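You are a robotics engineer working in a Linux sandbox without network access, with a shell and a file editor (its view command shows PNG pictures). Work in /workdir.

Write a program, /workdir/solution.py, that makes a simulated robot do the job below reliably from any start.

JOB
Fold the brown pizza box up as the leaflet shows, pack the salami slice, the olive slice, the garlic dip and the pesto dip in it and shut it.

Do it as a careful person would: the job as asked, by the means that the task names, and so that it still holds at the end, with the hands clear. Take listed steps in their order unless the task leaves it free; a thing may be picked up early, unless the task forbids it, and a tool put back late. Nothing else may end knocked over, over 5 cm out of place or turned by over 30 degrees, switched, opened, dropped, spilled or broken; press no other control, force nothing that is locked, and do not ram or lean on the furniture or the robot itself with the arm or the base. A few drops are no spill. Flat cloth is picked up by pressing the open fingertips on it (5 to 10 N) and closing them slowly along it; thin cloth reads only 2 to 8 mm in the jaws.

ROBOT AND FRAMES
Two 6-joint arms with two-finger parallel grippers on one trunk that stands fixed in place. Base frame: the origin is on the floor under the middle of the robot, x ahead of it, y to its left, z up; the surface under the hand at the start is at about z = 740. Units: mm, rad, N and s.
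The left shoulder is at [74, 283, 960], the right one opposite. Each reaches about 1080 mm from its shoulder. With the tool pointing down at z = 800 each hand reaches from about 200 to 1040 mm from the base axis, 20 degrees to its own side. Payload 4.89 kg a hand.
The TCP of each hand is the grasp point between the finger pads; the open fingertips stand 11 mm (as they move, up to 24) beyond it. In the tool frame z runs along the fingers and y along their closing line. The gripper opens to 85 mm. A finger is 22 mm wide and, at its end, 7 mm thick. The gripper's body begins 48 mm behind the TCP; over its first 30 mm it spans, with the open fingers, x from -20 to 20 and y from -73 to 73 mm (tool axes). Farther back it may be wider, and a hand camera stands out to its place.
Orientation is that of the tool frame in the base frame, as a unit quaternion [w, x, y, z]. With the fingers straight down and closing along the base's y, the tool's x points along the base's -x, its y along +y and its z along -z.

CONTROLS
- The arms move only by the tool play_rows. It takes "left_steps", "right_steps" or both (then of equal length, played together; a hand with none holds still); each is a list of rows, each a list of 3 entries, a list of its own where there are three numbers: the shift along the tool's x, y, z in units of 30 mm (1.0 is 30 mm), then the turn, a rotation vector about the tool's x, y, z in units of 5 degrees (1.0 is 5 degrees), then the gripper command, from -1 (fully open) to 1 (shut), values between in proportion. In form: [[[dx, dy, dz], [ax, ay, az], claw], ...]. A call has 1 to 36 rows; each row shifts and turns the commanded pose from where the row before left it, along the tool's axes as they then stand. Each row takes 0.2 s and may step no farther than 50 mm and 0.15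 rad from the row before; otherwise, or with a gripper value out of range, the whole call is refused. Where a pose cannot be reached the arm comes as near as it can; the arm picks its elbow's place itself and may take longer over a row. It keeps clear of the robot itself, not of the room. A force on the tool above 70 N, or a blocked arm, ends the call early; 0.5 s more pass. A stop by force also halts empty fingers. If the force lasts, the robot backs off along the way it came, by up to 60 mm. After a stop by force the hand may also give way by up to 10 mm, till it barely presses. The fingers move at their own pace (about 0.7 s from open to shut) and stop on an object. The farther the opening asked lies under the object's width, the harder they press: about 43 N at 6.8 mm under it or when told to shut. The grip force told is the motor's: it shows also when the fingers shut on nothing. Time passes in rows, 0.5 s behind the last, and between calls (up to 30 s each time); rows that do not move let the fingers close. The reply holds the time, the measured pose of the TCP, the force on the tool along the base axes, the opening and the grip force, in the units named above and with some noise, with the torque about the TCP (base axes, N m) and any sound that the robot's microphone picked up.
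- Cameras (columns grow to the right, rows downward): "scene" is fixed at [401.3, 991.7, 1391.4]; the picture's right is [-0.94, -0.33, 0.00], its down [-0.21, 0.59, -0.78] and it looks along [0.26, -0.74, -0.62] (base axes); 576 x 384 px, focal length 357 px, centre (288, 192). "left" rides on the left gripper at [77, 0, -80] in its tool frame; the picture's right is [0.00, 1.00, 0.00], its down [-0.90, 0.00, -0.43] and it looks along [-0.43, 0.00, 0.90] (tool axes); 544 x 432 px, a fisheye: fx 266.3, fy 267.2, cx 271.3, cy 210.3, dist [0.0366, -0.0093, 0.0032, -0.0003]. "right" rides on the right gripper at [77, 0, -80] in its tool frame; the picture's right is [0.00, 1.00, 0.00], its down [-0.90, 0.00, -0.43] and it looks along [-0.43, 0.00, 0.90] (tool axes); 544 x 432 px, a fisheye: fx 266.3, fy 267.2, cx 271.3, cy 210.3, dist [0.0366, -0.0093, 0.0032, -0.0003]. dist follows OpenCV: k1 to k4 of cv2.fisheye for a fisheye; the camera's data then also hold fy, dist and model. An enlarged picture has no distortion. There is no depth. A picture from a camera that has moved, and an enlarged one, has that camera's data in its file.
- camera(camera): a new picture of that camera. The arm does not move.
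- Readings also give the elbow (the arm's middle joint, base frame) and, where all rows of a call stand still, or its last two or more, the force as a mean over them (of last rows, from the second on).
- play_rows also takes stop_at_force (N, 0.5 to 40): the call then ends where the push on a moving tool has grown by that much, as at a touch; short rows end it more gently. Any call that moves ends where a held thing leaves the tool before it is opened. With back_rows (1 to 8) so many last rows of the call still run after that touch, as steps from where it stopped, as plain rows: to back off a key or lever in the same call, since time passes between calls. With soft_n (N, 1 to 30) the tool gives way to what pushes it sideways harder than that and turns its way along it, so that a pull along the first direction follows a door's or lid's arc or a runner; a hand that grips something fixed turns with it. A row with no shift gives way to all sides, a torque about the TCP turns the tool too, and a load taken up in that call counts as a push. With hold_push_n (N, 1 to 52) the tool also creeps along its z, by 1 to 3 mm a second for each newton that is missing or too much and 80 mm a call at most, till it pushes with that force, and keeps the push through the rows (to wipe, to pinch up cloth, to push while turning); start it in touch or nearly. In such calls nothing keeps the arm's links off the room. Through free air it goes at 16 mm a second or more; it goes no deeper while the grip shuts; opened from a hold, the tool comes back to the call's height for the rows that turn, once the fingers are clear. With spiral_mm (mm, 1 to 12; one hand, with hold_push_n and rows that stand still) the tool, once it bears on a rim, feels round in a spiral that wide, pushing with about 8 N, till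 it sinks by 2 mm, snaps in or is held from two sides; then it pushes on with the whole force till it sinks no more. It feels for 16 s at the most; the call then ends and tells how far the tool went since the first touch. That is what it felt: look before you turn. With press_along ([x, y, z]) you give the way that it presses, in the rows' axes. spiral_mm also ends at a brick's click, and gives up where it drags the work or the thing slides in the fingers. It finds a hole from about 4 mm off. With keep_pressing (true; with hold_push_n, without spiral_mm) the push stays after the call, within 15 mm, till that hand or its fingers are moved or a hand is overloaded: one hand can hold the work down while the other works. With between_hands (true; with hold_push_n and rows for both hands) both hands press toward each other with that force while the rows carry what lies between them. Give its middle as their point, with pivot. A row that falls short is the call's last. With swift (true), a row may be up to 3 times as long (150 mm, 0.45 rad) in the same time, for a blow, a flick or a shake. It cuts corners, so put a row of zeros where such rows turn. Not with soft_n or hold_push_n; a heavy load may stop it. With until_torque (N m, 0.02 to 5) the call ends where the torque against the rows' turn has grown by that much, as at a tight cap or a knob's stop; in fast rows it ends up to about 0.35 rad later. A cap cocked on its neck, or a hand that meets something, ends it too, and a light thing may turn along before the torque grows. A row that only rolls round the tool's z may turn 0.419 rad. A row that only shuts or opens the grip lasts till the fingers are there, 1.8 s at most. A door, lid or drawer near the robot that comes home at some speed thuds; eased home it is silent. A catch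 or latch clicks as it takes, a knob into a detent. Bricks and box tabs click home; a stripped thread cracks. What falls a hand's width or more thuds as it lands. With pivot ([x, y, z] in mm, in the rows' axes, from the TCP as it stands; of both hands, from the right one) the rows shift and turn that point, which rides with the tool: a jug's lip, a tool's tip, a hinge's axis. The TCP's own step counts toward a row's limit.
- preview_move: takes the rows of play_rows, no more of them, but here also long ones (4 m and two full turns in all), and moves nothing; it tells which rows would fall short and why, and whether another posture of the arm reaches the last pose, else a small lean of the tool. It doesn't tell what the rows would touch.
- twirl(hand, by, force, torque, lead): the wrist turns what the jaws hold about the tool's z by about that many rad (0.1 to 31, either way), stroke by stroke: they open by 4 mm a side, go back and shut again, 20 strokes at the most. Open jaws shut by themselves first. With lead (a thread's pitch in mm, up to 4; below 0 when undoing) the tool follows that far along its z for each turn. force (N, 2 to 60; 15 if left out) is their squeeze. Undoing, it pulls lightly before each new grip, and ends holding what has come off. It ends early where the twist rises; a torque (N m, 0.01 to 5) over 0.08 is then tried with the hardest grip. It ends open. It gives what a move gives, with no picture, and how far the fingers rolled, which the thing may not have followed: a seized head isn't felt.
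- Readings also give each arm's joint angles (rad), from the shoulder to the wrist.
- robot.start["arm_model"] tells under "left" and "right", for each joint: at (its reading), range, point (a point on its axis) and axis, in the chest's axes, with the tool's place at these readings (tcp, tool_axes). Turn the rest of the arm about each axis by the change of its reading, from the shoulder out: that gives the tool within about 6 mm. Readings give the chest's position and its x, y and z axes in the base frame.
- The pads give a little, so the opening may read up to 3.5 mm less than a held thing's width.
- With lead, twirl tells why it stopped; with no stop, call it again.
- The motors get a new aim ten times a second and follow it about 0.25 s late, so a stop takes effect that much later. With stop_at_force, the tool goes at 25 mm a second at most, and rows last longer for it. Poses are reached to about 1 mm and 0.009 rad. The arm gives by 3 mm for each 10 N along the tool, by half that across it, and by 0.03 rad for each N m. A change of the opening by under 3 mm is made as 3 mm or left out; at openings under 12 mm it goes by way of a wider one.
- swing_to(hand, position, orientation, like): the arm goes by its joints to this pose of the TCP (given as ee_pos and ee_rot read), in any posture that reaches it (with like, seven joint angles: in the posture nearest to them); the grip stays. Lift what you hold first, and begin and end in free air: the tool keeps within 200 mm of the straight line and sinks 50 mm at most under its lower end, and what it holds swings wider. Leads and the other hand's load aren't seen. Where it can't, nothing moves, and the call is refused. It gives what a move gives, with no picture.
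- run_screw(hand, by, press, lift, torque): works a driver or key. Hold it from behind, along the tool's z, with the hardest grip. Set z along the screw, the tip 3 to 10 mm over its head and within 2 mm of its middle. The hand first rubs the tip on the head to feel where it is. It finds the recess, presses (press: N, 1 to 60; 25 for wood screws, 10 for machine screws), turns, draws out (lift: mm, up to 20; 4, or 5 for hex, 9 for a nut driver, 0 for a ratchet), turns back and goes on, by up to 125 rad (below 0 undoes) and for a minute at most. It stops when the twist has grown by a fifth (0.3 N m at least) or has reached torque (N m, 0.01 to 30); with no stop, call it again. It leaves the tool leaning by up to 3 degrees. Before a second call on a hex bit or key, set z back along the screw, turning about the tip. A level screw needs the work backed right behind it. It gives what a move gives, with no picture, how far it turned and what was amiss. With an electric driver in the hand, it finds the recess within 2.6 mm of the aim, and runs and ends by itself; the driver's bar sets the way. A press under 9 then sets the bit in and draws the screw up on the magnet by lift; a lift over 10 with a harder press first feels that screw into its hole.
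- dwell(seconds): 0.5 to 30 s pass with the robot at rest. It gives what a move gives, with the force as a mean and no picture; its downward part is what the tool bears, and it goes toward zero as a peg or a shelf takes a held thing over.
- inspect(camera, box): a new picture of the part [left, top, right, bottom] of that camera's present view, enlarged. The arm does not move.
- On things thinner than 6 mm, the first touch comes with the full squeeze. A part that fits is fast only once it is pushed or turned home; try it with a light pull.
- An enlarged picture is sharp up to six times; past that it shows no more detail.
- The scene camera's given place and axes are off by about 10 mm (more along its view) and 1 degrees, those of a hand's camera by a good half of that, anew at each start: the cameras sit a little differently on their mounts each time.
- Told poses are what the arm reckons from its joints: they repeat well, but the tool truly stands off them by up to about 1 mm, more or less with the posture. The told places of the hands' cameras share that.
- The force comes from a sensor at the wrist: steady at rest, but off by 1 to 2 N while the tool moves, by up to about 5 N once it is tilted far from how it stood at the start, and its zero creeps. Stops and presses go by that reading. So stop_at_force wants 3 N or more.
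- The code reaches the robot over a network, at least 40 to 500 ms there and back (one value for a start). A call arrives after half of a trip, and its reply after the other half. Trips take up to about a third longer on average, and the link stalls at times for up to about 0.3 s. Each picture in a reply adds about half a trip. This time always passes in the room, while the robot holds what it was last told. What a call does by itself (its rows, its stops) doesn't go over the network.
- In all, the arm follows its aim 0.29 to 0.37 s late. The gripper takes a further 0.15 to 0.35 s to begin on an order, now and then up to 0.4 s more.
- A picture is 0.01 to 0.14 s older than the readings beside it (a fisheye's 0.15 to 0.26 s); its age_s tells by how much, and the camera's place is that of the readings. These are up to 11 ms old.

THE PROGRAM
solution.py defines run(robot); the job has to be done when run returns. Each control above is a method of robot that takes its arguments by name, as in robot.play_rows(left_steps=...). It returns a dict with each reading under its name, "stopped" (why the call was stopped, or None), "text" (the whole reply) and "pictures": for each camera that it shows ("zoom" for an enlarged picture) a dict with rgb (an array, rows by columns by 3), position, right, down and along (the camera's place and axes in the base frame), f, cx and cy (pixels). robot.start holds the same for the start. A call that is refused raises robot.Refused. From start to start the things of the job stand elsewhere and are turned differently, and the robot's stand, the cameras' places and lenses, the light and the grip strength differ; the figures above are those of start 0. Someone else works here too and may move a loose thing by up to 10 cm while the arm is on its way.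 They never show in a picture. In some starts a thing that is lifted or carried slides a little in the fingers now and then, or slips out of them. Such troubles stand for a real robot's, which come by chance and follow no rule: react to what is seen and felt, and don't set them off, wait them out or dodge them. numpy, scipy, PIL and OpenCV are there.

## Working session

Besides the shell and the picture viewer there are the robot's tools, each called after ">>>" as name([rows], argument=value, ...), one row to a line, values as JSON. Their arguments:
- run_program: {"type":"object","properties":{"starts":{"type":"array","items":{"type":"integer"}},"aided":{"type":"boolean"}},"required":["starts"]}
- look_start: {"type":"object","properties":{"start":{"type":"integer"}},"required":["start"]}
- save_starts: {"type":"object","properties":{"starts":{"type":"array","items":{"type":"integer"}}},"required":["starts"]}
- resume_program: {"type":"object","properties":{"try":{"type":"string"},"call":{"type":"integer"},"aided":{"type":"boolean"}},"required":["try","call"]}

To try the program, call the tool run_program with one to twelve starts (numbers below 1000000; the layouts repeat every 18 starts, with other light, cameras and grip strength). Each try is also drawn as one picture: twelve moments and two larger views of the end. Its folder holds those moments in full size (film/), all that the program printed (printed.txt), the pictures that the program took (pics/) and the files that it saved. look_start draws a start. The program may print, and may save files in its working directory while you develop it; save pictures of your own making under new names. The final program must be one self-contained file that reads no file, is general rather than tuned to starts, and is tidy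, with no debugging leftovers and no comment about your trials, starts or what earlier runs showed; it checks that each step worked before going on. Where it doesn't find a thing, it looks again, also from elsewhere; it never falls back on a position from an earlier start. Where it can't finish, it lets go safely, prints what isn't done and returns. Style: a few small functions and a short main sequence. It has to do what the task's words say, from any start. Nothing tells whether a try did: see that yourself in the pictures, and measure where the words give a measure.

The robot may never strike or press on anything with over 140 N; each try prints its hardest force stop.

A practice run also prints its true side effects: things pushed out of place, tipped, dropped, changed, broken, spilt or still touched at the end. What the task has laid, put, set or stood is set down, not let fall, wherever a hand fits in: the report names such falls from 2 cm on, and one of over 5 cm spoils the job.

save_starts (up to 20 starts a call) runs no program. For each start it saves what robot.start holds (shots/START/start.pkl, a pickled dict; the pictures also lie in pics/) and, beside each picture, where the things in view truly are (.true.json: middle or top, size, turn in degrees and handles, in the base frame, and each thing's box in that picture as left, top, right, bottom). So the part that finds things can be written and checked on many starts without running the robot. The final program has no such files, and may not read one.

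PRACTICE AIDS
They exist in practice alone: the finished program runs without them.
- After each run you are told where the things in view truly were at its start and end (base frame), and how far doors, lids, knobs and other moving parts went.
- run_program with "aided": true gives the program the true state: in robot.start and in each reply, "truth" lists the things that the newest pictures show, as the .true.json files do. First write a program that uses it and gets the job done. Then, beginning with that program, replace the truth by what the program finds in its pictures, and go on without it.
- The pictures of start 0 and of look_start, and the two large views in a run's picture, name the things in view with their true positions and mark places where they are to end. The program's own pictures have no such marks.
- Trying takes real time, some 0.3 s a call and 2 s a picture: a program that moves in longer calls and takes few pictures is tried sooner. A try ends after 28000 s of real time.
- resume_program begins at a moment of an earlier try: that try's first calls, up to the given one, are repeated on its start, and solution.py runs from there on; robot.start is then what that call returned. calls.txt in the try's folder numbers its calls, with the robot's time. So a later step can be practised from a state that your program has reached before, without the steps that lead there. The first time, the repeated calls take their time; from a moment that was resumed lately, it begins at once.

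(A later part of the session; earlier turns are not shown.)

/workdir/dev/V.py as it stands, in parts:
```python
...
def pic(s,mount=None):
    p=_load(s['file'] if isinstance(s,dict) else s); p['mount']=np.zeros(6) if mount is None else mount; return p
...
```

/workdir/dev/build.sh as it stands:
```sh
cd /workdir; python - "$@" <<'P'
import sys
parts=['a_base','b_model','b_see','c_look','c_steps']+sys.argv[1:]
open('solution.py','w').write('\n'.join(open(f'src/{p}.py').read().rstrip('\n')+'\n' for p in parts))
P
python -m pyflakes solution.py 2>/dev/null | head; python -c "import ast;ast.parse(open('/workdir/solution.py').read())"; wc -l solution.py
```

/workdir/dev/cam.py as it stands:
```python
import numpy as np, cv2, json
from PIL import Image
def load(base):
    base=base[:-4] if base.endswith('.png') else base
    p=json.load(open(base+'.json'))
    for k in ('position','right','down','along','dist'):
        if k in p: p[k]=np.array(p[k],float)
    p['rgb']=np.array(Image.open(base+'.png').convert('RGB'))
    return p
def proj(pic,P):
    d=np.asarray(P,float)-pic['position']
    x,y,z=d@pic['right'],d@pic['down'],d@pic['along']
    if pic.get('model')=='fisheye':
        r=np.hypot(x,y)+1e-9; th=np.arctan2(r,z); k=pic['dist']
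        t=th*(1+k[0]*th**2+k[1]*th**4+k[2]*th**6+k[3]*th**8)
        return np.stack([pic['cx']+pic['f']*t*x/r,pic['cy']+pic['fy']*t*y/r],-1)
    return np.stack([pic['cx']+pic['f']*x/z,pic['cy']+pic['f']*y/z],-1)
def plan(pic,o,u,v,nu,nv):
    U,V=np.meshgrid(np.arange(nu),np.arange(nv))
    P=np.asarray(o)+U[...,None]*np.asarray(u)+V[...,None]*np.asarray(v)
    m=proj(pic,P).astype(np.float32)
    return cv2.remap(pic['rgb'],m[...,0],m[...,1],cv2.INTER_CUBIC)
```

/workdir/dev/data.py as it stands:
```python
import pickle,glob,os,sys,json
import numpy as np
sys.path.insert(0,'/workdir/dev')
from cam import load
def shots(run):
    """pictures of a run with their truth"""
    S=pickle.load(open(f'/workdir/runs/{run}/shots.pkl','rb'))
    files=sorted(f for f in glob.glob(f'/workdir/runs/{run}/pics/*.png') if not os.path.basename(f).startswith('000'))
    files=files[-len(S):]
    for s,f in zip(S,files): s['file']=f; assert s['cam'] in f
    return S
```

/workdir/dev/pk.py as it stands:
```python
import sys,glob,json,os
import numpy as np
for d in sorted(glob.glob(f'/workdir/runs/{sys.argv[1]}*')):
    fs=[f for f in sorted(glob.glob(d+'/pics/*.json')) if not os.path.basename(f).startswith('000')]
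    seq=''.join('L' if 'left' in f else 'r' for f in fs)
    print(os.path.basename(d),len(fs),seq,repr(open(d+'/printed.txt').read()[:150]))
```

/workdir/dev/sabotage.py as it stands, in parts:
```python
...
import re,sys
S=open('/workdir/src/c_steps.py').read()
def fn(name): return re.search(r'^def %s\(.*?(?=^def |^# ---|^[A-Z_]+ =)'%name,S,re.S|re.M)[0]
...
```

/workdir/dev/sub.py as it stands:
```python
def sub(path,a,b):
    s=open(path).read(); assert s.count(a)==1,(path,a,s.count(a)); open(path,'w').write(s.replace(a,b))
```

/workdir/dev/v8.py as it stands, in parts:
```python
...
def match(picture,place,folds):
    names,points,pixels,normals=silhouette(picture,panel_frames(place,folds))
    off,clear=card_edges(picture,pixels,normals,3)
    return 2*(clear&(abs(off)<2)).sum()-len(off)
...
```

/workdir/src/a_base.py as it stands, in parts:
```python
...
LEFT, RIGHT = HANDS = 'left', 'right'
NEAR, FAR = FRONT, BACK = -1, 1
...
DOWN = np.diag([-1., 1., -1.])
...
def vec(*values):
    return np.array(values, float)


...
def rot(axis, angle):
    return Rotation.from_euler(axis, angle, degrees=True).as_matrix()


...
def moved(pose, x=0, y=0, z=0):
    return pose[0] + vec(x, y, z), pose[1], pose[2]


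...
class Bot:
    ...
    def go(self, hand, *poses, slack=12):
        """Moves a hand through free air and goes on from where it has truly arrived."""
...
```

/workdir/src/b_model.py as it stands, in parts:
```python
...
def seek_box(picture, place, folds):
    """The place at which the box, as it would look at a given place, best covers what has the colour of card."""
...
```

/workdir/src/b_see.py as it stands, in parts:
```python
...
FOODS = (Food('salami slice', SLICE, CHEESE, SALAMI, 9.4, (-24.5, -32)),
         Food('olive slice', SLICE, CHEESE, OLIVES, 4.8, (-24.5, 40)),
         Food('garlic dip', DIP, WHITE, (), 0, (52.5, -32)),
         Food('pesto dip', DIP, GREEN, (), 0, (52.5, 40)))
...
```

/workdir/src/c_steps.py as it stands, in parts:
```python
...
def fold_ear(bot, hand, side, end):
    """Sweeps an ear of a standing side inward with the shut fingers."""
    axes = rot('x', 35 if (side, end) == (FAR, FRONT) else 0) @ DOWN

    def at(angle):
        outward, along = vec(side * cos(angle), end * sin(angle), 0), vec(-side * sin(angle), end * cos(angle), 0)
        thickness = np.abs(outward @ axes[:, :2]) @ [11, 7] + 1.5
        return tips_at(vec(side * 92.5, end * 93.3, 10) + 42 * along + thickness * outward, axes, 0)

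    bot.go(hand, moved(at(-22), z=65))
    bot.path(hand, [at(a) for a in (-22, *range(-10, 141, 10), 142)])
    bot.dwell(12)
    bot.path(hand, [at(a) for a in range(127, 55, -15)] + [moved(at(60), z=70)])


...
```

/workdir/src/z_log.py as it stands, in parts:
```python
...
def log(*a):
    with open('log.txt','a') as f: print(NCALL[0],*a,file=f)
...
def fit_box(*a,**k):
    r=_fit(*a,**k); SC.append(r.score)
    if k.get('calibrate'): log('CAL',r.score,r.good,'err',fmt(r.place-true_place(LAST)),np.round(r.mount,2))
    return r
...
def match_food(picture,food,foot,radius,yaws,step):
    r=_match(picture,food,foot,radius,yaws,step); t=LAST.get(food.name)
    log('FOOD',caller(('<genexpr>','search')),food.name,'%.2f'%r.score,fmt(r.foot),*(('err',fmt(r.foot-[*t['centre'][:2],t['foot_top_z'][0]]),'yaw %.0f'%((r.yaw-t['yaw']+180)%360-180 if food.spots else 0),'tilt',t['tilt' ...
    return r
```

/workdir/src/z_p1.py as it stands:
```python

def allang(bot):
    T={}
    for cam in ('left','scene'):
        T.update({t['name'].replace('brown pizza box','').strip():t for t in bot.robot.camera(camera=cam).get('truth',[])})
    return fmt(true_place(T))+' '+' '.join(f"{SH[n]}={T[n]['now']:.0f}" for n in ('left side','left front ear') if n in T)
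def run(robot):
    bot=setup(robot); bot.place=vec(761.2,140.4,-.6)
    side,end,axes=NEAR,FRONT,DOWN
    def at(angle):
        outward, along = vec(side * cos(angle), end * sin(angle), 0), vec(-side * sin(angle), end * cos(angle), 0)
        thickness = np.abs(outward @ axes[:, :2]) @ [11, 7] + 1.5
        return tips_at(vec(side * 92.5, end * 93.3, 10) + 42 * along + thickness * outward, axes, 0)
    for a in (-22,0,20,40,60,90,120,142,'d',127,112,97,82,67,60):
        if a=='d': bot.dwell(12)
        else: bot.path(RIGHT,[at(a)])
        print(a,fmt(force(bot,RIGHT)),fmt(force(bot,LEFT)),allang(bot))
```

>>> resume_program(try="077_start149", call=63, aided=true)

```text
start 149: the program crashed; ended at 197 s after 31 calls; force stops 1, the hardest at 70 N; side effects: pizza box is still touched; pizza box left front ear is still touched; picture: runs/087_start149/film.png
truly, at the start (base frame, mm): brown pizza box middle [804.0, 150.0, 741.0], turned -6.0 degrees; salami slice middle [952.0, -218.0, 760.0], turned 77.0 degrees; brown pizza box inside top [804.0, 152.0, 743.0], turned -6.0 degrees; olive slice middle [872.0, -200.0, 760.0], turned 77.0 degrees; garlic dip middle [784.0, -215.0, 763.0], turned 77.0 degrees; pesto dip middle [760.0, -138.0, 763.0], turned 77.0 degrees; brown pizza box left side middle [688.0, 161.0, 741.0], turned to 0.0 degrees (shut 90.0, open 0.0); brown pizza box left back ear middle [700.0, 282.0, 741.0], turned to 0.0 degrees (shut 90.0, open 0.0); brown pizza box left front ear middle [676.0, 40.0, 741.0], turned to -0.0 degrees (shut 90.0, open 0.0); bristle head middle [678.0, -475.0, 759.0], turned -90.0 degrees; soap valve middle [748.0, -405.0, 752.0], turned -90.0 degrees; brown pizza box left lid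 wing middle [721.0, 401.0, 741.0], turned to 0.0 degrees (shut 90.0, open 0.0); brown pizza box back wall middle [816.0, 271.0, 741.0], turned to -0.0 degrees (shut 90.0, open 0.0); brown pizza box front wall middle [792.0, 29.0, 741.0], turned to -0.0 degrees (shut 90.0, open 0.0)
truly, at the end (base frame, mm): brown pizza box middle [773.0, 164.0, 741.0], turned -5.0 degrees; salami slice middle [952.0, -218.0, 760.0], turned 77.0 degrees; brown pizza box inside top [773.0, 166.0, 743.0], turned -5.0 degrees; olive slice middle [872.0, -200.0, 760.0], turned 77.0 degrees; garlic dip middle [784.0, -215.0, 763.0], turned 77.0 degrees; pesto dip middle [760.0, -138.0, 763.0], turned 77.0 degrees; brown pizza box left front ear middle [704.0, 78.0, 766.0], turned to 94.3 degrees (shut 90.0, open 0.0); brown pizza box front wall middle [763.0, 43.0, 742.0], turned to 0.6 degrees (shut 90.0, open 0.0); brown pizza box wall top middle [761.0, 14.0, 742.0], turned to 0.8 degrees (shut 90.0, open 0.0); brown pizza box back wall middle [783.0, 285.0, 742.0], turned to 0.5 degrees (shut 90.0, open 0.0); brown pizza box inner wall middle [759.0, -13.0, 743.0], turned to -0.0 degrees (shut 90.0, open 0.0); brown pizza box left side middle [682.0, 171.0, 767.0], turned to 91.1 degrees (shut 90.0, open 0.0); brown pizza box right side middle [868.0, 156.0, 766.0], turned to 81.1 degrees (shut 90.0, open 0.0); brown pizza box left back ear middle [691.0, 292.0, 766.0], turned to -0.8 degrees (shut 90.0, open 0.0); brown pizza box right back ear middle [878.0, 277.0, 766.0], turned to -0.8 degrees (shut 90.0, open 0.0); brown pizza box right front ear middle [859.0, 34.0, 766.0], turned to -0.8 degrees (shut 90.0, open 0.0)
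truly, parts that move: brown pizza box left side turns from 90 (shut) to 0 (open) degrees: 0 at the start, 0 to 95.6 on the way, 91.1 at the end; brown pizza box left back ear turns from 90 (shut) to 0 (open) degrees: 0 at the start, -0.9 to 0 on the way, -0.8 at the end; brown pizza box left front ear turns from 90 (shut) to 0 (open) degrees: -0 at the start, -0.8 to 94.3 on the way, 94.3 at the end; brown pizza box left lid wing turns from 90 (shut) to 0 (open) degrees: 0 at the start, 0 to 0 on the way, 0 at the end; brown pizza box back wall turns from 90 (shut) to 0 (open) degrees: -0 at the start, -0 to 0.6 on the way, 0.5 at the end; brown pizza box front wall turns from 90 (shut) to 0 (open) degrees: -0 at the start, -0.8 to 0.6 on the way, 0.6 at the end; brown pizza box right side turns from 90 (shut) to 0 (open) degrees: 81.2 at the start, 81.1 to 81.2 on the way, 81.1 at the end; brown pizza box right back ear turns from 90 (shut) to 0 (open) degrees: -0.9 at the start, -0.9 to -0.8 on the way, -0.8 at the end
place (761.9 140.2 -0.7)
-22 (-0.2 -0.2 0.1) (-7.9 -3.6 44.6) (762.2 140.2 -0.6) LS=81 LFE=-1
0 (-1.1 0.5 -0.4) (-7.3 -3.4 44.5) (762.2 140.2 -0.6) LS=85 LFE=7
20 (-2.0 0.6 0.4) (-7.5 -3.3 44.2) (762.2 140.2 -0.6) LS=94 LFE=16
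40 (-9.3 -3.8 2.4) (-3.6 -1.1 43.2) (764.6 141.5 0.3) LS=96 LFE=26
60 (-10.8 -12.4 5.3) (-2.0 2.5 42.6) (768.8 143.7 1.7) LS=93 LFE=43
90 (-10.4 -21.0 5.9) (-2.8 4.7 43.6) (770.0 144.7 1.7) LS=92 LFE=89
120 (-13.6 -37.2 8.3) (5.9 18.9 38.8) (774.2 154.9 0.0) LS=92 LFE=89
142 (-15.4 -40.9 9.2) (8.9 24.3 40.1) (774.2 165.3 -3.6) LS=92 LFE=89
d (-14.5 -34.0 8.3) (9.5 26.3 43.0) (775.0 166.7 -4.1) LS=92 LFE=89
Traceback (most recent call last):
  File "solution.py", line 1244, in run
    else: bot.path(RIGHT,[at(a)])
          ~~~~~~~~^^^^^^^^^^^^^^^
  File "solution.py", line 147, in path
    left_out = self.play({hand: call}, **options)
  File "solution.py", line 1166, in play
    try: return _play(self,rows,**o)
                ~~~~~^^^^^^^^^^^^^^^
  File "solution.py", line 139, in play
    raise Unfinished('an arm ran into something')
<run_path>.Unfinished: an arm ran into something
```

```bash
cd /workdir; python - <<'P'
import glob,re,numpy as np
rows=[]
for f in sorted(glob.glob('runs/0[56]*/log.txt')):
    L=open(f).read().split('\n'); prev=None; ear=False; out=[]
    for l in L:
        m=re.match(r'\d+ T \(([^)]*)\)',l)
        if ' fold_ear ' in l: ear=True
        if m:
            p=np.array(m[1].split(),float)
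            if ear and prev is not None: out.append('(%4.1f %4.1f %4.1f)'%tuple(p-prev))
            prev=p; ear=False
    if out: print(f[5:17],' '.join(out))
P
```

```text
Traceback (most recent call last):
  File "<stdin>", line 9, in <module>
ValueError: could not convert string to float: '-138,'
```

```bash
cd /workdir; python - <<'P'
import glob,re,numpy as np
for f in sorted(glob.glob('runs/0[56]*/log.txt')):
    L=open(f).read().split('\n'); prev=None; ear=False; out=[]
    for l in L:
        m=re.match(r'\d+ T \(([^),]*)\)',l)
        if ' fold_ear ' in l: ear=True
        if m:
            p=np.array(m[1].split(),float)
            if ear and prev is not None: out.append('(%4.1f %4.1f %4.1f)'%tuple(p-prev))
            prev=p; ear=False
    if out: print(f[5:17],' '.join(out))
P
```

```text
053_start19/ ( 0.9  0.4  0.1) ( 0.7  0.1 -0.1) ( 0.8  0.4  0.3) ( 1.0  0.0  0.0)
053_start22/ ( 1.9  1.4  0.4) ( 0.6  0.0 -0.0) ( 0.6  0.0 -0.2) ( 0.6  0.2  0.3)
054_start19/ ( 1.2  0.8  0.0) ( 0.6  0.0 -0.2) ( 0.2  0.0  0.1) ( 0.8  0.2 -0.1)
054_start22/ ( 2.9  1.4  0.9) ( 0.3  0.1 -0.1) ( 0.8  0.2 -0.1) ( 0.4  0.2  0.0)
054_start24/ ( 1.8  0.7  0.3) ( 0.3 -0.2 -0.2) ( 0.6  0.4  0.3) ( 0.6  0.0  0.0)
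054_start26/ ( 2.1  0.9  0.4) ( 0.3  0.0 -0.1) ( 0.6  0.0 -0.1) ( 0.6  0.4  0.1)
054_start30/ ( 1.9  1.0  0.4) ( 0.4  0.1 -0.1) ( 0.6  0.0  0.0) ( 1.0  0.2  0.1)
054_start33/ ( 1.4  0.3  0.3) ( 0.8  0.0  0.0) ( 0.2  0.4  0.4) ( 1.0  0.2  0.0)
055_start20/ ( 0.3  0.2 -0.1) ( 0.7  0.0  0.1) ( 0.6  0.2  0.0) ( 0.6  0.0  0.1)
055_start21/ ( 0.8  0.5  0.1) ( 0.2  0.0 -0.1) ( 0.6  0.4 -0.1) ( 0.6  0.2  0.3)
055_start23/ ( 4.0  1.5  1.0) ( 0.3  0.1 -0.2) ( 0.8  0.0  0.2) ( 0.8  0.2  0.1)
055_start25/ ( 0.6  0.0 -0.2) ( 0.7  0.2  0.0) ( 1.0  0.2  0.1) ( 0.4  0.2 -0.1)
055_start27/ ( 0.9  0.0  0.1) ( 0.4  0.0  0.0) ( 0.8  0.0  0.2) ( 1.0  0.4  0.2)
055_start29/ ( 1.3  0.3  0.2) ( 0.3  0.4  0.1) ( 0.8  0.0  0.0) ( 0.6  0.2  0.2)
055_start31/ ( 1.5  0.7  0.5) ( 0.6  0.0 -0.2) ( 0.8  0.4 -0.2) ( 0.2  0.0  0.2)
055_start32/ ( 2.0  1.0  0.4) ( 0.2  0.1  0.0) ( 1.0  0.4  0.0) ( 0.8  0.4  0.0)
055_start34/ ( 0.3  0.5 -0.1) ( 0.4  0.1  0.2) ( 0.4  0.2  0.0) ( 0.4  0.2  0.1)
055_start36/ ( 0.4  0.5  0.0) ( 0.6  0.4 -0.1) ( 0.6  0.0  0.0) ( 0.6  0.6  0.1)
055_start46/ ( 1.7  0.6  0.2) ( 0.2  0.4 -0.1) ( 0.6  0.0  0.1) ( 0.6  0.2  0.1)
055_start53/ ( 1.4  0.5  0.2) ( 0.4  0.0 -0.2) ( 0.6  0.2  0.1) ( 0.6  0.2 -0.2)
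062_start37/ ( 0.9  0.3  0.2) ( 0.1  0.2 -0.2) ( 0.6  0.0  0.0) ( 0.2  0.0  0.2)
062_start39/ ( 0.2  0.1  0.0) ( 0.1  0.0  0.0) ( 0.0  0.0  0.0) ( 0.0  0.2  0.0)
064_start37/ ( 0.9  0.2  0.1) ( 0.4  0.1 -0.3) ( 0.3  0.0  0.1) ( 0.7  0.4 -0.1) ( 0.4  0.0  0.2) ( 1.0  0.0  0.0) ( 0.0  0.4  0.2) ( 1.0  0.0  0.0)
064_start39/ ( 0.9  0.8  0.1) ( 0.3  0.0 -0.1) ( 0.1  0.0 -0.1) ( 0.3  0.0  0.0) ( 0.8  0.0  0.1) ( 0.4  0.4  0.3) ( 0.6  0.0 -0.2) ( 0.4  0.0  0.2)
065_start37/ ( 1.0  0.5  0.1) ( 0.2  0.3 -0.1) ( 0.4  0.0  0.0) ( 0.8  0.0  0.2)
065_start39/ ( 0.6  0.5  0.0) ( 0.4  0.0  0.0) ( 0.8  0.4  0.1) ( 0.6  0.2 -0.1)
066_start44/ ( 1.2  0.7  0.3) ( 0.5  0.0 -0.2) ( 0.6  0.2  0.0) ( 0.6  0.0  0.0)
066_start51/ ( 2.0  1.2  0.5) ( 0.2  0.0  0.0) ( 0.6  0.4  0.3) ( 0.8  0.2  0.0)
066_start54/ ( 0.6  0.5  0.0) ( 0.4  0.5  0.0) ( 0.6  0.6  0.2) ( 0.6  0.0 -0.1)
067_start44/ ( 0.7  0.5  0.1) ( 0.4  0.0  0.0) ( 0.4  0.0  0.1) ( 0.8  0.0  0.1)
067_start48/ ( 1.0  0.7  0.1) ( 0.8  0.3  0.0) ( 0.8  0.4  0.3) ( 0.8  0.0  0.0)
067_start51/ ( 1.1  0.4  0.1) ( 0.3  0.1 -0.1) ( 0.8  0.0  0.2) ( 0.8  0.0 -0.2)
```

```bash
cd /workdir; cp -r src old/src_ctx10a; python - <<'P'
exec(open('dev/sub.py').read())
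sub('src/z_p1.py',"NEAR,FRONT,DOWN","NEAR,FRONT,rot('x',35)@DOWN")
sub('src/z_p1.py',"    for a in (-22,0","    bot.go(RIGHT,moved(at(-22),z=65))\n    for a in (-22,0")
P
bash dev/build.sh z_log z_probe z_p1
```

```text
1246 solution.py
```

>>> resume_program(try="077_start149", call=63, aided=true)

```text
start 149: the program ran to its end; ended at 206 s after 49 calls; force stops 0; side effects: pizza box is still touched; picture: runs/088_start149/film.png
truly, at the start (base frame, mm): brown pizza box middle [804.0, 150.0, 741.0], turned -6.0 degrees; salami slice middle [952.0, -218.0, 760.0], turned 77.0 degrees; brown pizza box inside top [804.0, 152.0, 743.0], turned -6.0 degrees; olive slice middle [872.0, -200.0, 760.0], turned 77.0 degrees; garlic dip middle [784.0, -215.0, 763.0], turned 77.0 degrees; pesto dip middle [760.0, -138.0, 763.0], turned 77.0 degrees; brown pizza box left side middle [688.0, 161.0, 741.0], turned to 0.0 degrees (shut 90.0, open 0.0); brown pizza box left back ear middle [700.0, 282.0, 741.0], turned to 0.0 degrees (shut 90.0, open 0.0); brown pizza box left front ear middle [676.0, 40.0, 741.0], turned to -0.0 degrees (shut 90.0, open 0.0); bristle head middle [678.0, -475.0, 759.0], turned -90.0 degrees; soap valve middle [748.0, -405.0, 752.0], turned -90.0 degrees; brown pizza box left lid wing middle [721.0, 401.0, 741.0], turned to 0.0 degrees (shut 90.0, open 0.0); brown pizza box back wall middle [816.0, 271.0, 741.0], turned to -0.0 degrees (shut 90.0, open 0.0); brown pizza box front wall middle [792.0, 29.0, 741.0], turned to -0.0 degrees (shut 90.0, open 0.0)
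truly, at the end (base frame, mm): brown pizza box middle [763.0, 140.0, 741.0], turned -1.0 degrees; salami slice middle [952.0, -218.0, 760.0], turned 77.0 degrees; brown pizza box inside top [763.0, 142.0, 743.0], turned -1.0 degrees; olive slice middle [872.0, -200.0, 760.0], turned 77.0 degrees; garlic dip middle [784.0, -215.0, 763.0], turned 77.0 degrees; pesto dip middle [760.0, -138.0, 763.0], turned 77.0 degrees; brown pizza box left front ear middle [694.0, 45.0, 772.0], turned to 83.7 degrees (shut 90.0, open 0.0); brown pizza box back wall middle [764.0, 262.0, 741.0], turned to 0.3 degrees (shut 90.0, open 0.0); brown pizza box wall top middle [761.0, -10.0, 742.0], turned to 0.1 degrees (shut 90.0, open 0.0); brown pizza box front wall middle [761.0, 19.0, 742.0], turned to 0.0 degrees (shut 90.0, open 0.0); brown pizza box inner wall middle [761.0, -38.0, 742.0], turned to -0.0 degrees (shut 90.0, open 0.0); brown pizza box right side middle [858.0, 139.0, 766.0], turned to 81.2 degrees (shut 90.0, open 0.0); brown pizza box left side middle [666.0, 141.0, 766.0], turned to 78.7 degrees (shut 90.0, open 0.0); brown pizza box right back ear middle [860.0, 260.0, 766.0], turned to -0.8 degrees (shut 90.0, open 0.0); brown pizza box left back ear middle [667.0, 263.0, 766.0], turned to -0.8 degrees (shut 90.0, open 0.0); brown pizza box right front ear middle [857.0, 17.0, 766.0], turned to -0.8 degrees (shut 90.0, open 0.0)
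truly, parts that move: brown pizza box left side turns from 90 (shut) to 0 (open) degrees: 0 at the start, 0 to 81.3 on the way, 78.7 at the end; brown pizza box left back ear turns from 90 (shut) to 0 (open) degrees: 0 at the start, -0.9 to 0 on the way, -0.8 at the end; brown pizza box left front ear turns from 90 (shut) to 0 (open) degrees: -0 at the start, -0.8 to 140.5 on the way, 83.7 at the end; brown pizza box left lid wing turns from 90 (shut) to 0 (open) degrees: 0 at the start, 0 to 0 on the way, 0 at the end; brown pizza box back wall turns from 90 (shut) to 0 (open) degrees: -0 at the start, -0 to 0.3 on the way, 0.3 at the end; brown pizza box front wall turns from 90 (shut) to 0 (open) degrees: -0 at the start, -0 to 0.1 on the way, 0 at the end; brown pizza box right side turns from 90 (shut) to 0 (open) degrees: 81.2 at the start, 81.2 to 81.2 on the way, 81.2 at the end; brown pizza box right back ear turns from 90 (shut) to 0 (open) degrees: -0.9 at the start, -0.9 to -0.8 on the way, -0.8 at the end
place (761.9 140.2 -0.7)
-22 (-0.5 0.2 1.8) (-7.4 -3.4 44.4) (762.2 140.2 -0.6) LS=81 LFE=-1
0 (-0.7 0.9 1.4) (-7.1 -3.5 43.6) (762.2 140.2 -0.6) LS=81 LFE=4
20 (-2.0 0.5 1.5) (-7.0 -3.3 43.9) (762.2 140.2 -0.6) LS=81 LFE=18
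40 (-1.3 -0.3 1.5) (-7.0 -3.2 44.3) (762.2 140.3 -0.6) LS=81 LFE=37
60 (-1.2 -0.1 1.3) (-6.9 -2.9 43.8) (762.2 140.3 -0.6) LS=81 LFE=58
90 (-0.8 -0.7 1.4) (-6.7 -2.7 43.6) (762.2 140.3 -0.6) LS=81 LFE=89
120 (0.0 -0.9 1.4) (-6.8 -2.7 44.0) (762.2 140.3 -0.6) LS=81 LFE=116
142 (0.3 -0.6 1.7) (-6.5 -2.9 44.0) (762.2 140.3 -0.6) LS=80 LFE=140
d (0.4 0.0 1.3) (-6.2 -2.4 44.1) (762.6 140.3 -0.8) LS=80 LFE=140
127 (0.1 1.0 1.6) (-6.1 -2.7 44.0) (762.6 140.3 -0.8) LS=79 LFE=124
112 (-0.1 0.8 1.7) (-5.9 -3.0 44.2) (762.6 140.3 -0.8) LS=79 LFE=108
97 (-0.1 0.5 1.6) (-6.1 -2.9 44.1) (762.6 140.3 -0.8) LS=79 LFE=95
82 (-0.0 0.7 1.3) (-6.0 -2.9 44.2) (762.8 140.3 -0.6) LS=79 LFE=84
67 (-0.3 0.2 1.2) (-5.9 -2.7 43.8) (762.8 140.3 -0.6) LS=79 LFE=84
60 (-0.1 0.6 1.2) (-6.0 -2.5 43.9) (762.8 140.3 -0.6) LS=79 LFE=84
```

```bash
cd /workdir; python - <<'P'
exec(open('dev/sub.py').read())
sub('src/c_steps.py',"""    axes = rot('x', 35 if (side, end) == (FAR, FRONT) else 0) @ DOWN
""","""    axes = rot('x', 35 if end == FRONT else 0) @ DOWN   # a side that is still loose must be touched low down
""")
P
python dev/pk.py 077; cat dev/pm2.py; ls runs/077_start153/pics | grep right.png | tr '\n' ' '
```

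```text
077_start148 49 LLLLLLrrrLLLrrrrrLLLLLLLLLrrrrrrrrrrrrrrrrrrrrrLr ''
077_start149 15 LLLLLLrrrLLLrrr 'Stopped, as an arm ran into something. Not done: folding the tray, folding the lid, packing the food, shutting the box\n'
077_start150 54 LLLLLLrrrLLLrrrrrLLLLLLLLLrrrrrrrrrrrrrrrrrrrrrrrrrrLr ''
077_start151 48 LLLLLrrrLLLrrrrrLLLLLLLLLrrrrrrrrrrrrrrrrrrrrrLr ''
077_start152 49 LLLLLLrrrLLLrrrrrLLLLLLLLLrrrrrrrrrrrrrrrrrrrrrLr ''
077_start153 60 LLLLLLrrrLLLrrrrrLLLLLLLLLrrrrrrrrrrrrrrrrrrrrrrrrrrrrrrrrrr 'Stopped, as the olive slice cannot be brought to its place. Not done: packing the food, shutting the box\n'
exec(open('/workdir/dev/V.py').read())
ims=[]
for spec in sys.argv[1:]:
    d,a,b=spec.split(':'); fs=[f for f in sorted(glob.glob(f'/workdir/runs/{d}/pics/*.png')) if not os.path.basename(f).startswith('000')]
    for f in fs[int(a):int(b) or None]:
        im=cv2.resize(cv2.imread(f)[...,::-1].copy(),None,fx=.4,fy=.4,interpolation=cv2.INTER_AREA); cv2.putText(im,d[-3:]+' '+os.path.basename(f)[:3],(2,14),0,.5,(255,255,0),1); ims.append(im)
save(ims,6)
000_right.png 037_right.png 039_right.png 042_right.png 084_right.png 092_right.png 100_right.png 119_right.png 127_right.png 213_right.png 215_right.png 217_right.png 233_right.png 235_right.png 239_right.png 242_right.png 244_right.png 251_right.png 253_right.png 255_right.png 271_right.png 273_right.png 280_right.png 282_right.png 284_right.png 292_right.png 294_right.png 296_right.png 298_right.png 305_right.png 307_right.png 310_right.png 317_right.png 319_right.png 321_right.png 328_right.png 330_right.png 333_right.png 335_right.png 342_right.png 344_right.png 346_right.png 348_right.png 
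```

```bash
cd /workdir; python dev/pm2.py 077_start153:-34:0; cat src/b_see.py; awk '$1>=165' runs/077_start153/calls.txt | awk '{printf "%s%s ", $1, substr($4,1,1)}'
```

```text
# ---------------------------------------------------------------- seeing the food

Kind = namedtuple('Kind', 'width top squeeze grip_z tip_z sure')
Food = namedtuple('Food', 'name kind colour spots spot_radius place')
SLICE, DIP = Kind(50, 17.5, 46, 9, 4.5, .42), Kind(44, 26, 39, 24, 12, .52)
CHEESE, WHITE, GREEN = ((.4, .7), (.25, 1.5)), ((.03, -.1), (.22, .55)), ((1, .32), (.7, .47))
SALAMI = (-35.8, -6.7), (-14.8, 8.5), (3, -9.7), (22.7, 8.1)
OLIVES = (-38.3, -8.5), (-28.3, 7.3), (-20.3, -7.3), (-11.8, 8), (-1.3, -8.8), (5.2, 10.8), (13, -7.3), (23.2, 11)
FOODS = (Food('salami slice', SLICE, CHEESE, SALAMI, 9.4, (-24.5, -32)),
         Food('olive slice', SLICE, CHEESE, OLIVES, 4.8, (-24.5, 40)),
         Food('garlic dip', DIP, WHITE, (), 0, (52.5, -32)),
         Food('pesto dip', DIP, GREEN, (), 0, (52.5, 40)))
Sight = namedtuple('Sight', 'score foot yaw')


def edge_field(image, faint):
    """The direction of edges, whichever side is brighter, as two layers that fade where edges are faint."""
    slopes = cv2.Sobel(image, -1, 1, 0) + 1j * cv2.Sobel(image, -1, 0, 1)
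    field = (np.atleast_3d(slopes) ** 2).sum(-1)
    field /= np.abs(field) + faint ** 2
    return np.dstack([field.real, field.imag])


def food_template(food, yaw, step):
    """The edges and the area of the main colour on top of a thing that is turned by yaw."""
    ticks = np.arange(-1, 1.001, 1 / round(food.kind.width * (1.2 if food.spots else .65) / step))
    ticks *= len(ticks) // 2 * step
    x, y = np.moveaxis(np.stack(np.meshgrid(ticks, ticks, indexing='ij'), -1) @ rot('z', yaw)[:2, :2], -1, 0)

    def edges_of(distance):
        return edge_field(distance, 1) * np.exp(-(distance / step) ** 2)[..., None]

    if food.spots:
        spots = food.spot_radius - np.min([np.hypot(x - a, y - b) for a, b in food.spots], 0)
        outside = np.max([spots, np.abs(x + 8.5) - 38, np.abs(y) - 20.5], 0)
        crust = np.abs(x - 42) < 6                      # its sides tell one end of a slice from the other
        edges = edges_of(spots) + 2 * edges_of(np.abs(y) - 24) * crust[..., None]
    else:
        outside = np.hypot(x, y) - 22
        edges = edges_of(outside)
    inside, rim = outside < 0, (outside > 0) & (outside < 4)
    return np.float32(edges / np.linalg.norm(edges, axis=-1).sum()), np.float32(inside / inside.sum() - rim / rim.sum())


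def match_food(pictures, food, foot, radius, yaws, step):
    """The match that all pictures agree on best, for a thing within radius of the point foot and at its level."""
    templates = [food_template(food, yaw, step) for yaw in (yaws if food.spots else [0])]
    margin, scores = len(templates[0][0]) // 2, 0
    for picture in pictures:
        rgb, points = plan_view(picture, foot + vec(0, 0, food.kind.top), (margin + radius // step) * step, step)
        logs = np.log(cv2.GaussianBlur(rgb, (0, 0), .8) + 8)
        off_colour = (logs @ [[-1, 1], [2, 0], [-1, -1]] - food.colour[0]) / food.colour[1]
        layers = np.float32(edge_field(logs, .35)), np.float32(np.exp(-(off_colour ** 2).sum(-1)))
        edges, colour = (np.array([cv2.matchTemplate(layers[k], template[k], cv2.TM_CCORR) for template in templates])
                         for k in (0, 1))
        scores += edges * np.sqrt(np.clip(colour / .3, 0, 1)) / len(pictures)
    k, i, j = np.unravel_index(scores.argmax(), scores.shape)
    return Sight(scores[k, i, j], vec(*points[i + margin, j + margin, :2], foot[2]), yaws[k])
165p 166c 167p 168p 169p 170p 171p 172c 173p 174c 175p 176c 177p 178p 179p 180p 181p 182d 183p 184p 185p 186p 187d 188p 189p 190p 191c 192p 193c 194p 195p 196p 197c 198p 199c 200p 201c 202p 203d 204p 205p 206p 207p 208c 209p 210c 211p 212c 213p 214p 215p 216p 217d 218p 219p 220p 221p 222p 223d 224p 225p 226p 227c 228p 229c 230p 231d 232p 233p 234p 235p 236c 237p 238c 239p 240c 241p 242d 243p 244p 245p 246p 247c 248p 249c 250p 251c 252p 253c 254p 255d 256p 257p 258p 259p 260c 261p 262c 263p 264c 265p 266d 267p 268p 269p 270p 271c 272p 273c 274p 275c 276p 277d 278p 279p 280p 281p 282c 283p 284c 285p 286c 287p 288c 289p 290d 291p 292p 293p 294p 295c 296p 297c 298p 299c 300p 301c 302p 303d 304p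 305p 306p 307p 308d 309p 310p 311p 312p 313d 314p 315p 316p 
```

View /workdir/dev/m.png

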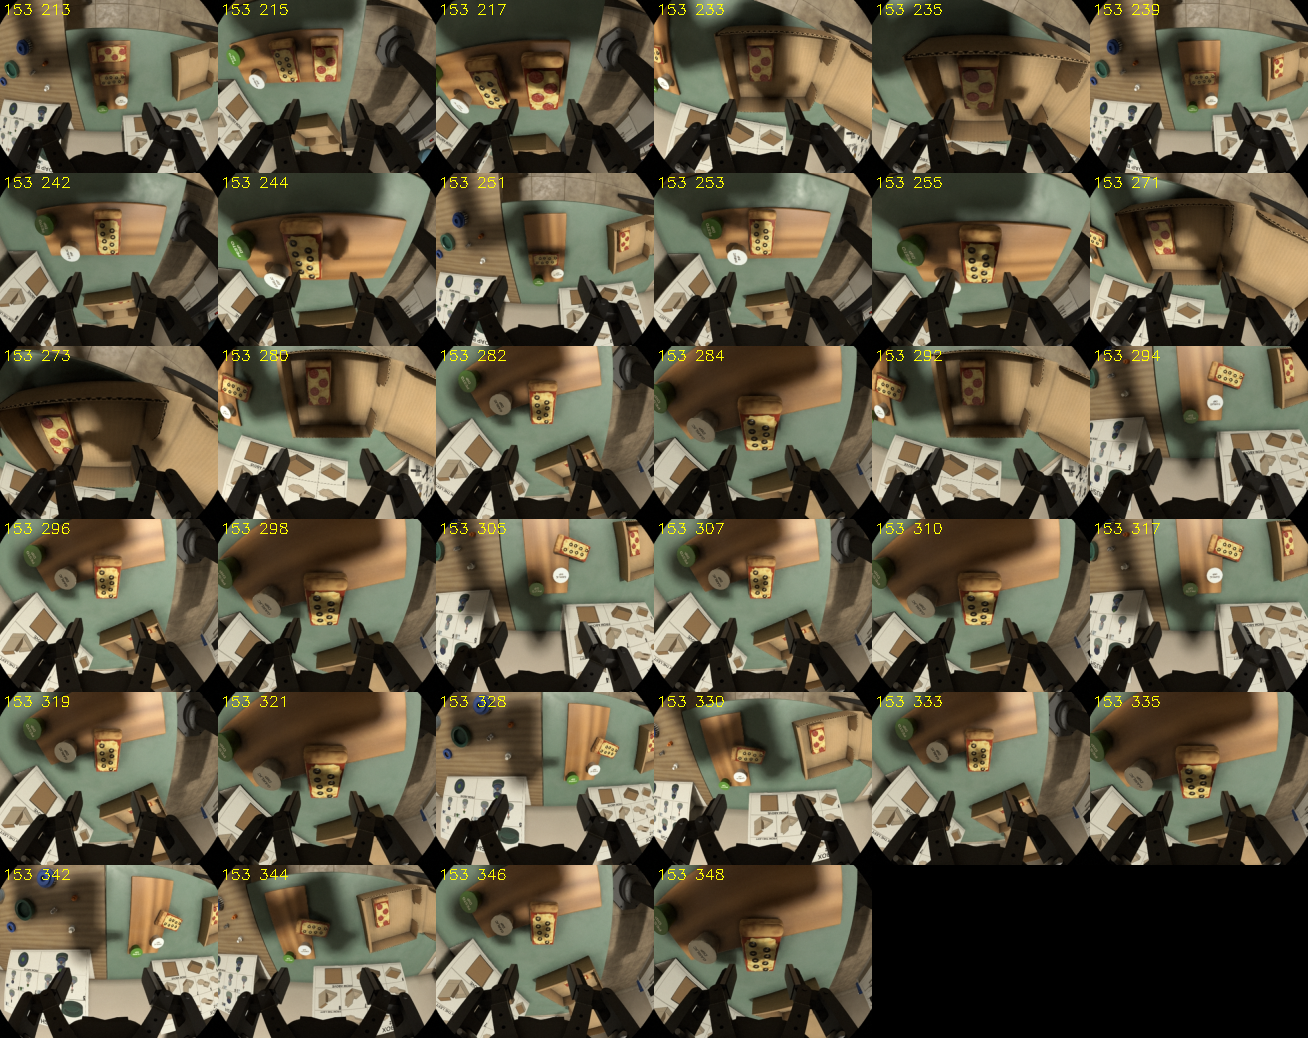

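```bash
cd /workdir; cat dev/V.py; sed -n 1,94p src/b_model.py
```

```text
import sys,glob,time; sys.path.insert(0,'/workdir/dev')
from data import *; from mont import mont
from cam import load as _load
for f in ("a_base","b_model","b_see","c_look","c_steps"):
    if os.path.exists(f'/workdir/src/{f}.py'): exec(compile(open(f'/workdir/src/{f}.py').read(),f,'exec'))
RUNS=[os.path.basename(r) for p in ('045','048') for r in sorted(glob.glob(f'/workdir/runs/{p}_*'))]
def pic(s,mount=None):
    p=_load(s['file'] if isinstance(s,dict) else s); p['mount']=np.zeros(6) if mount is None else mount; return p
TN={'left side':'near side','right side':'far side','left front ear':'near front ear','right front ear':'far front ear','left back ear':'near back ear','right back ear':'far back ear','front wall':'front wall','wall top':'wall top','inner wall':'inner wall','back wall':'back wall','lid':'lid','left lid wing':'near wing','right lid wing':'far wing','lid flap':'flap'}
def tfolds(T): return {TN[k]:t['now'] for k,t in T.items() if k in TN}
def tplace(Ts):
    if isinstance(Ts,dict): Ts=[Ts]
    A=[];P=[]
    for T in Ts:
        M={'':(0,0),'front wall':(0,-96.5),'back wall':(0,96.5),'left side':(-91.5,-0.25),'right side':(91.5,-0.25)}
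        if abs(T.get('back wall',{'now':9})['now'])<3: M['lid']=(0,146.5); M['lid flap']=(0,329.5)
        if abs(T.get('front wall',{'now':9})['now'])<3: M['wall top']=(0,-146.5); M['inner wall']=(0,-153.5)
        for k in M:
            if k in T: A.append(M[k]); P.append(T[k].get('pivot',T[k].get('centre'))[:2])
    A=np.array(A,float);P=np.array(P,float)
    if len(A)<3: return None
    a=(A-A.mean(0))@[1,1j]; p=(P-P.mean(0))@[1,1j]; yaw=np.degrees(np.angle((p*a.conj()).sum()))
    return vec(*(P.mean(0)-rot('z',yaw)[:2,:2]@A.mean(0)),yaw)
def draw(p,place,folds,edges=None,k=2):
    im=cv2.resize(p['rgb'],None,fx=k,fy=k,interpolation=cv2.INTER_CUBIC)
    n,pt,px,nr=silhouette(p,place,folds)
    for q in px: cv2.circle(im,tuple(np.int32((q*k+(k-1)/2)*16)),12,(0,0,255),-1,shift=4)
    if edges is not None:
        for q in edges[3]: cv2.circle(im,tuple(np.int32((q*k+(k-1)/2)*16)),12,(255,0,0),-1,shift=4)
    return im
def save(ims,cols,out='dev/m.png'):
    from PIL import Image
    h=max(i.shape[0] for i in ims); w=max(i.shape[1] for i in ims); M=np.zeros((h*((len(ims)+cols-1)//cols),w*cols,3),np.uint8)
    for k,i in enumerate(ims): M[k//cols*h:k//cols*h+i.shape[0],k%cols*w:k%cols*w+i.shape[1]]=np.clip(i if i.ndim==3 else i[...,None],0,255)
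    Image.fromarray(M).save(out)
np.set_printoptions(precision=2,suppress=True,linewidth=170)

# ---------------------------------------------------------------- the box

SIDE = {NEAR: 'near', FAR: 'far'}
END = {FRONT: 'front', BACK: 'back'}
Panel = namedtuple('Panel', 'parent hinge out outline')


def panel(parent, hinge, out, corners):
    """A panel of the flat blank: a point of its crease, the way out from that, and its outline on both faces."""
    ring = vec(*corners, corners[0])
    outline = np.vstack([np.linspace(a, b, int(np.linalg.norm(b - a) / 4) + 1, endpoint=False)
                         for a, b in zip(ring, ring[1:])])
    return Panel(parent, vec(*hinge, 1.5), vec(*out, 0), np.stack([np.insert(outline, 2, z, 1) for z in (0, 3)]))


def mirrored(*corners):
    return [*corners, *((-x, y) for x, y in corners[::-1])]


def box_panels():
    panels = {
        'base': panel(None, (0, 0), (0, 1), mirrored((91.5, -96.5), (91.5, 96.5))),
        'front wall': panel('base', (0, -96.5), (0, -1), mirrored((91, -96.5), (91, -146.5))),
        'wall top': panel('front wall', (0, -146.5), (0, -1), mirrored((88.5, -146.5), (88.5, -153.5))),
        'inner wall': panel('wall top', (0, -153.5), (0, -1), mirrored((88.5, -153.5), (86, -201.5))),
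        'back wall': panel('base', (0, 96.5), (0, 1), mirrored((91, 96.5), (91, 146.5))),
        'lid': panel('back wall', (0, 146.5), (0, 1), mirrored((88, 146.5), (88, 329.5))),
        'flap': panel('lid', (0, 329.5), (0, 1), mirrored((82, 329.5), (71, 370)))}
    for side, name in SIDE.items():
        def add(part, parent, hinge, out, *corners):
            panels[f'{name} {part}'] = panel(parent, hinge, out, [(side * x, y) for x, y in corners])

        add('tab', 'inner wall', (0, -201.5), (0, -1), (33.5, -201.5), (66.5, -201.5), (66.5, -204.5), (33.5, -204.5))
        add('side', 'base', (side * 91.5, 0), (side, 0), (91.5, -93.2), (141.2, -93.2), (141.2, 93.2), (91.5, 93.2))
        for end, tip in (FRONT, 154), (BACK, 151):
            corners = (94.3, 93.2), (139.3, 93.2), (139.3, tip - 19.5), (129, tip), (94.3, tip)
            add(f'{END[end]} ear', f'{name} side', (0, end * 93.2), (0, end), *((x, end * y) for x, y in corners))
        add('wing', 'lid', (side * 87, 0), (side, 0),
            (87, 152.5), (98, 157), (108.5, 165.5), (119.5, 181), (128.8, 198), (128.8, 305.8), (87, 322.3))
    return panels


PANELS = box_panels()
TRAY = {'near side': 90, 'far side': 90, 'near front ear': 90, 'far front ear': 90,
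        'front wall': 89.5, 'wall top': 88, 'inner wall': 91.5}             # locked once the tabs are in
SHUT = {'back wall': 87.5, 'lid': 92.3, 'flap': 87}


def panel_frames(place, folds):
    """For each panel the turn and the shift that take a point of the flat blank into the base frame."""
    frames = {None: (rot('z', place[2]), vec(*place[:2], TABLE_Z))}
    for name, part in PANELS.items():
        turn = Rotation.from_rotvec(np.cross(part.out, [0, 0, folds.get(name, 0)]), degrees=True).as_matrix()
        axes, origin = frames[part.parent]
        frames[name] = axes @ turn, origin + axes @ (part.hinge - turn @ part.hinge)
    return frames


def placed(frame, points):
    return points @ frame[0].T + frame[1]


# ---------------------------------------------------------------- seeing the box

Fit = namedtuple('Fit', 'score good place folds mount')


def best_of(*matches):
    return max(matches, key=lambda match: match.score)


def project(picture, points):
    """The pixels of points in a hand's picture, whose mount is the camera's shift and turn from its told place."""
    told = np.column_stack([picture[axis] for axis in ('right', 'down', 'along')])
    turn = Rotation.from_rotvec(picture['mount'][3:], degrees=True).as_matrix()
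    x, y, z = np.moveaxis(((points - picture['position']) @ told - picture['mount'][:3]) @ turn, -1, 0)
    radius = np.hypot(x, y) + 1e-9
    angle = np.arctan2(radius, z)
    scale = angle * np.polyval([*picture['dist'][::-1], 1], np.minimum(angle, 1.6) ** 2) / radius
    return np.stack([picture['cx'] + picture['f'] * x * scale, picture['cy'] + picture['fy'] * y * scale], -1)


def sample(image, pixels):
    pixels = pixels.astype(np.float32)
    return cv2.remap(np.float32(image), pixels[..., 0], pixels[..., 1], cv2.INTER_LINEAR)


def plan_view(picture, middle, half, step, image=None):
    """A picture drawn onto the level square around a point, rows along x; also each pixel's place."""
    ticks = np.arange(-half, half + .01, step)
    points = middle + np.stack(np.meshgrid(ticks, ticks, [0], indexing='ij'), -1)[:, :, 0]
    return sample(picture['rgb'] if image is None else image, project(picture, points)), points
```

```bash
cd /workdir; cat > dev/t1.py <<'E'
exec(open('/workdir/dev/V.py').read())
D='/workdir/runs/077_start153/pics/'
ps=[pic(D+f'{n:03d}_right.png') for n in (37,39,42)]
pl=seek_box(ps[1],vec(*ps[1]['position'][:2],0)+[80,140,0],{})
f=fit_box(ps,pl,{},calibrate=True); f=fit_box([{**p,'mount':f.mount} for p in ps],f.place,{},calibrate=True); print(f.place,f.mount,f.good); M=f.mount
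food=FOODS[1]
if __name__=='__main__':
  for n in (239,251,280,292,294,305,317,328,330,342,344):
    s=match_food([pic(D+f'{n}_right.png',M)],food,vec(850,-100,750),330,np.arange(0,360,8),2); print(n,'%.2f'%s.score,s.foot,s.yaw)
  for a,b,c,y in ((242,244,(805,-184),-87),(253,255,(830,-184),-87),(282,284,(812,-114),-106),(296,298,(812,-114),-106),(346,348,(812,-114),-106)):
    P=[pic(D+f'{n}_right.png',M) for n in (a,b)]
    for z in (740,743,746,750,754):
        r=[match_food(Q,food,vec(*c,z),40,y+np.r_[-12:13:3,168:193:3],1) for Q in (P,P[:1],P[1:])]
        print(a,z,*('%.2f %s %d |'%(s.score,s.foot[:2],s.yaw) for s in r))
E
python dev/t1.py
```

```text
[759.3  137.93  -1.63] [ 2.99  1.58 -4.09  0.1  -0.04 -0.1 ] True
239 0.57 [ 804. -184.  750.] 272
251 0.47 [ 834. -192.  750.] 272
280 0.44 [ 812. -110.  750.] 256
292 0.45 [ 812. -110.  750.] 256
294 0.54 [ 812. -114.  750.] 256
305 0.53 [ 812. -112.  750.] 256
317 0.54 [ 812. -114.  750.] 256
328 0.30 [ 810. -114.  750.] 256
330 0.51 [ 812. -112.  750.] 256
342 0.29 [ 810. -114.  750.] 256
344 0.47 [ 812. -112.  750.] 256
242 740 0.36 [ 804. -178.] -87 | 0.72 [ 804. -178.] -87 | 0.54 [ 836. -183.] -90 |
242 743 0.37 [ 804. -179.] -87 | 0.74 [ 804. -179.] -87 | 0.63 [ 836. -186.] -90 |
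242 746 0.39 [ 804. -181.] -87 | 0.78 [ 804. -181.] -87 | 0.69 [ 835. -188.] -90 |
242 750 0.38 [ 804. -183.] -87 | 0.77 [ 804. -183.] -87 | 0.72 [ 834. -192.] -90 |
242 754 0.36 [ 804. -186.] -87 | 0.72 [ 804. -186.] -87 | 0.62 [ 833. -196.] -90 |
253 740 0.50 [ 834. -184.] -90 | 0.76 [ 834. -186.] -90 | 0.61 [ 834. -182.] -90 |
253 743 0.63 [ 834. -186.] -90 | 0.79 [ 834. -188.] -90 | 0.68 [ 834. -185.] -90 |
253 746 0.75 [ 834. -189.] -90 | 0.81 [ 834. -190.] -90 | 0.76 [ 834. -188.] -90 |
253 750 0.79 [ 834. -192.] -90 | 0.81 [ 834. -192.] -90 | 0.77 [ 834. -192.] -90 |
253 754 0.66 [ 834. -195.] -90 | 0.73 [ 834. -194.] -90 | 0.64 [ 834. -196.] -90 |
282 740 0.41 [ 813. -107.] -106 | 0.47 [ 812. -108.] -106 | 0.38 [ 813. -106.] -106 |
282 743 0.39 [ 812. -109.] -106 | 0.44 [ 812. -109.] -106 | 0.34 [ 812. -108.] -109 |
282 746 0.35 [ 811. -111.] -106 | 0.40 [ 812. -111.] -106 | 0.33 [ 812. -110.] -109 |
282 750 0.28 [ 811. -113.] -106 | 0.33 [ 811. -113.] -106 | 0.24 [ 812. -112.] -109 |
282 754 0.22 [ 811. -114.] -106 | 0.29 [ 811. -114.] -106 | 0.18 [ 809. -115.] -103 |
296 740 0.39 [ 813. -107.] -106 | 0.48 [ 813. -108.] -106 | 0.35 [ 814. -107.] -103 |
296 743 0.37 [ 812. -110.] -106 | 0.47 [ 812. -109.] -106 | 0.29 [ 813. -109.] -103 |
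296 746 0.33 [ 812. -111.] -106 | 0.44 [ 812. -111.] -106 | 0.26 [ 813. -109.] -109 |
296 750 0.29 [ 811. -113.] -106 | 0.38 [ 811. -113.] -106 | 0.24 [ 812. -112.] -106 |
296 754 0.24 [ 811. -115.] -106 | 0.32 [ 811. -115.] -106 | 0.17 [ 809. -115.] -103 |
346 740 0.38 [ 813. -107.] -106 | 0.48 [ 813. -108.] -106 | 0.36 [ 814. -107.] -103 |
346 743 0.36 [ 812. -110.] -106 | 0.47 [ 812. -110.] -106 | 0.31 [ 813. -110.] -103 |
346 746 0.31 [ 812. -111.] -106 | 0.43 [ 812. -111.] -106 | 0.24 [ 812. -109.] -103 |
346 750 0.29 [ 811. -113.] -106 | 0.37 [ 811. -113.] -106 | 0.23 [ 811. -112.] -106 |
346 754 0.24 [ 811. -115.] -106 | 0.32 [ 811. -115.] -106 | 0.19 [ 809. -115.] -103 |
```

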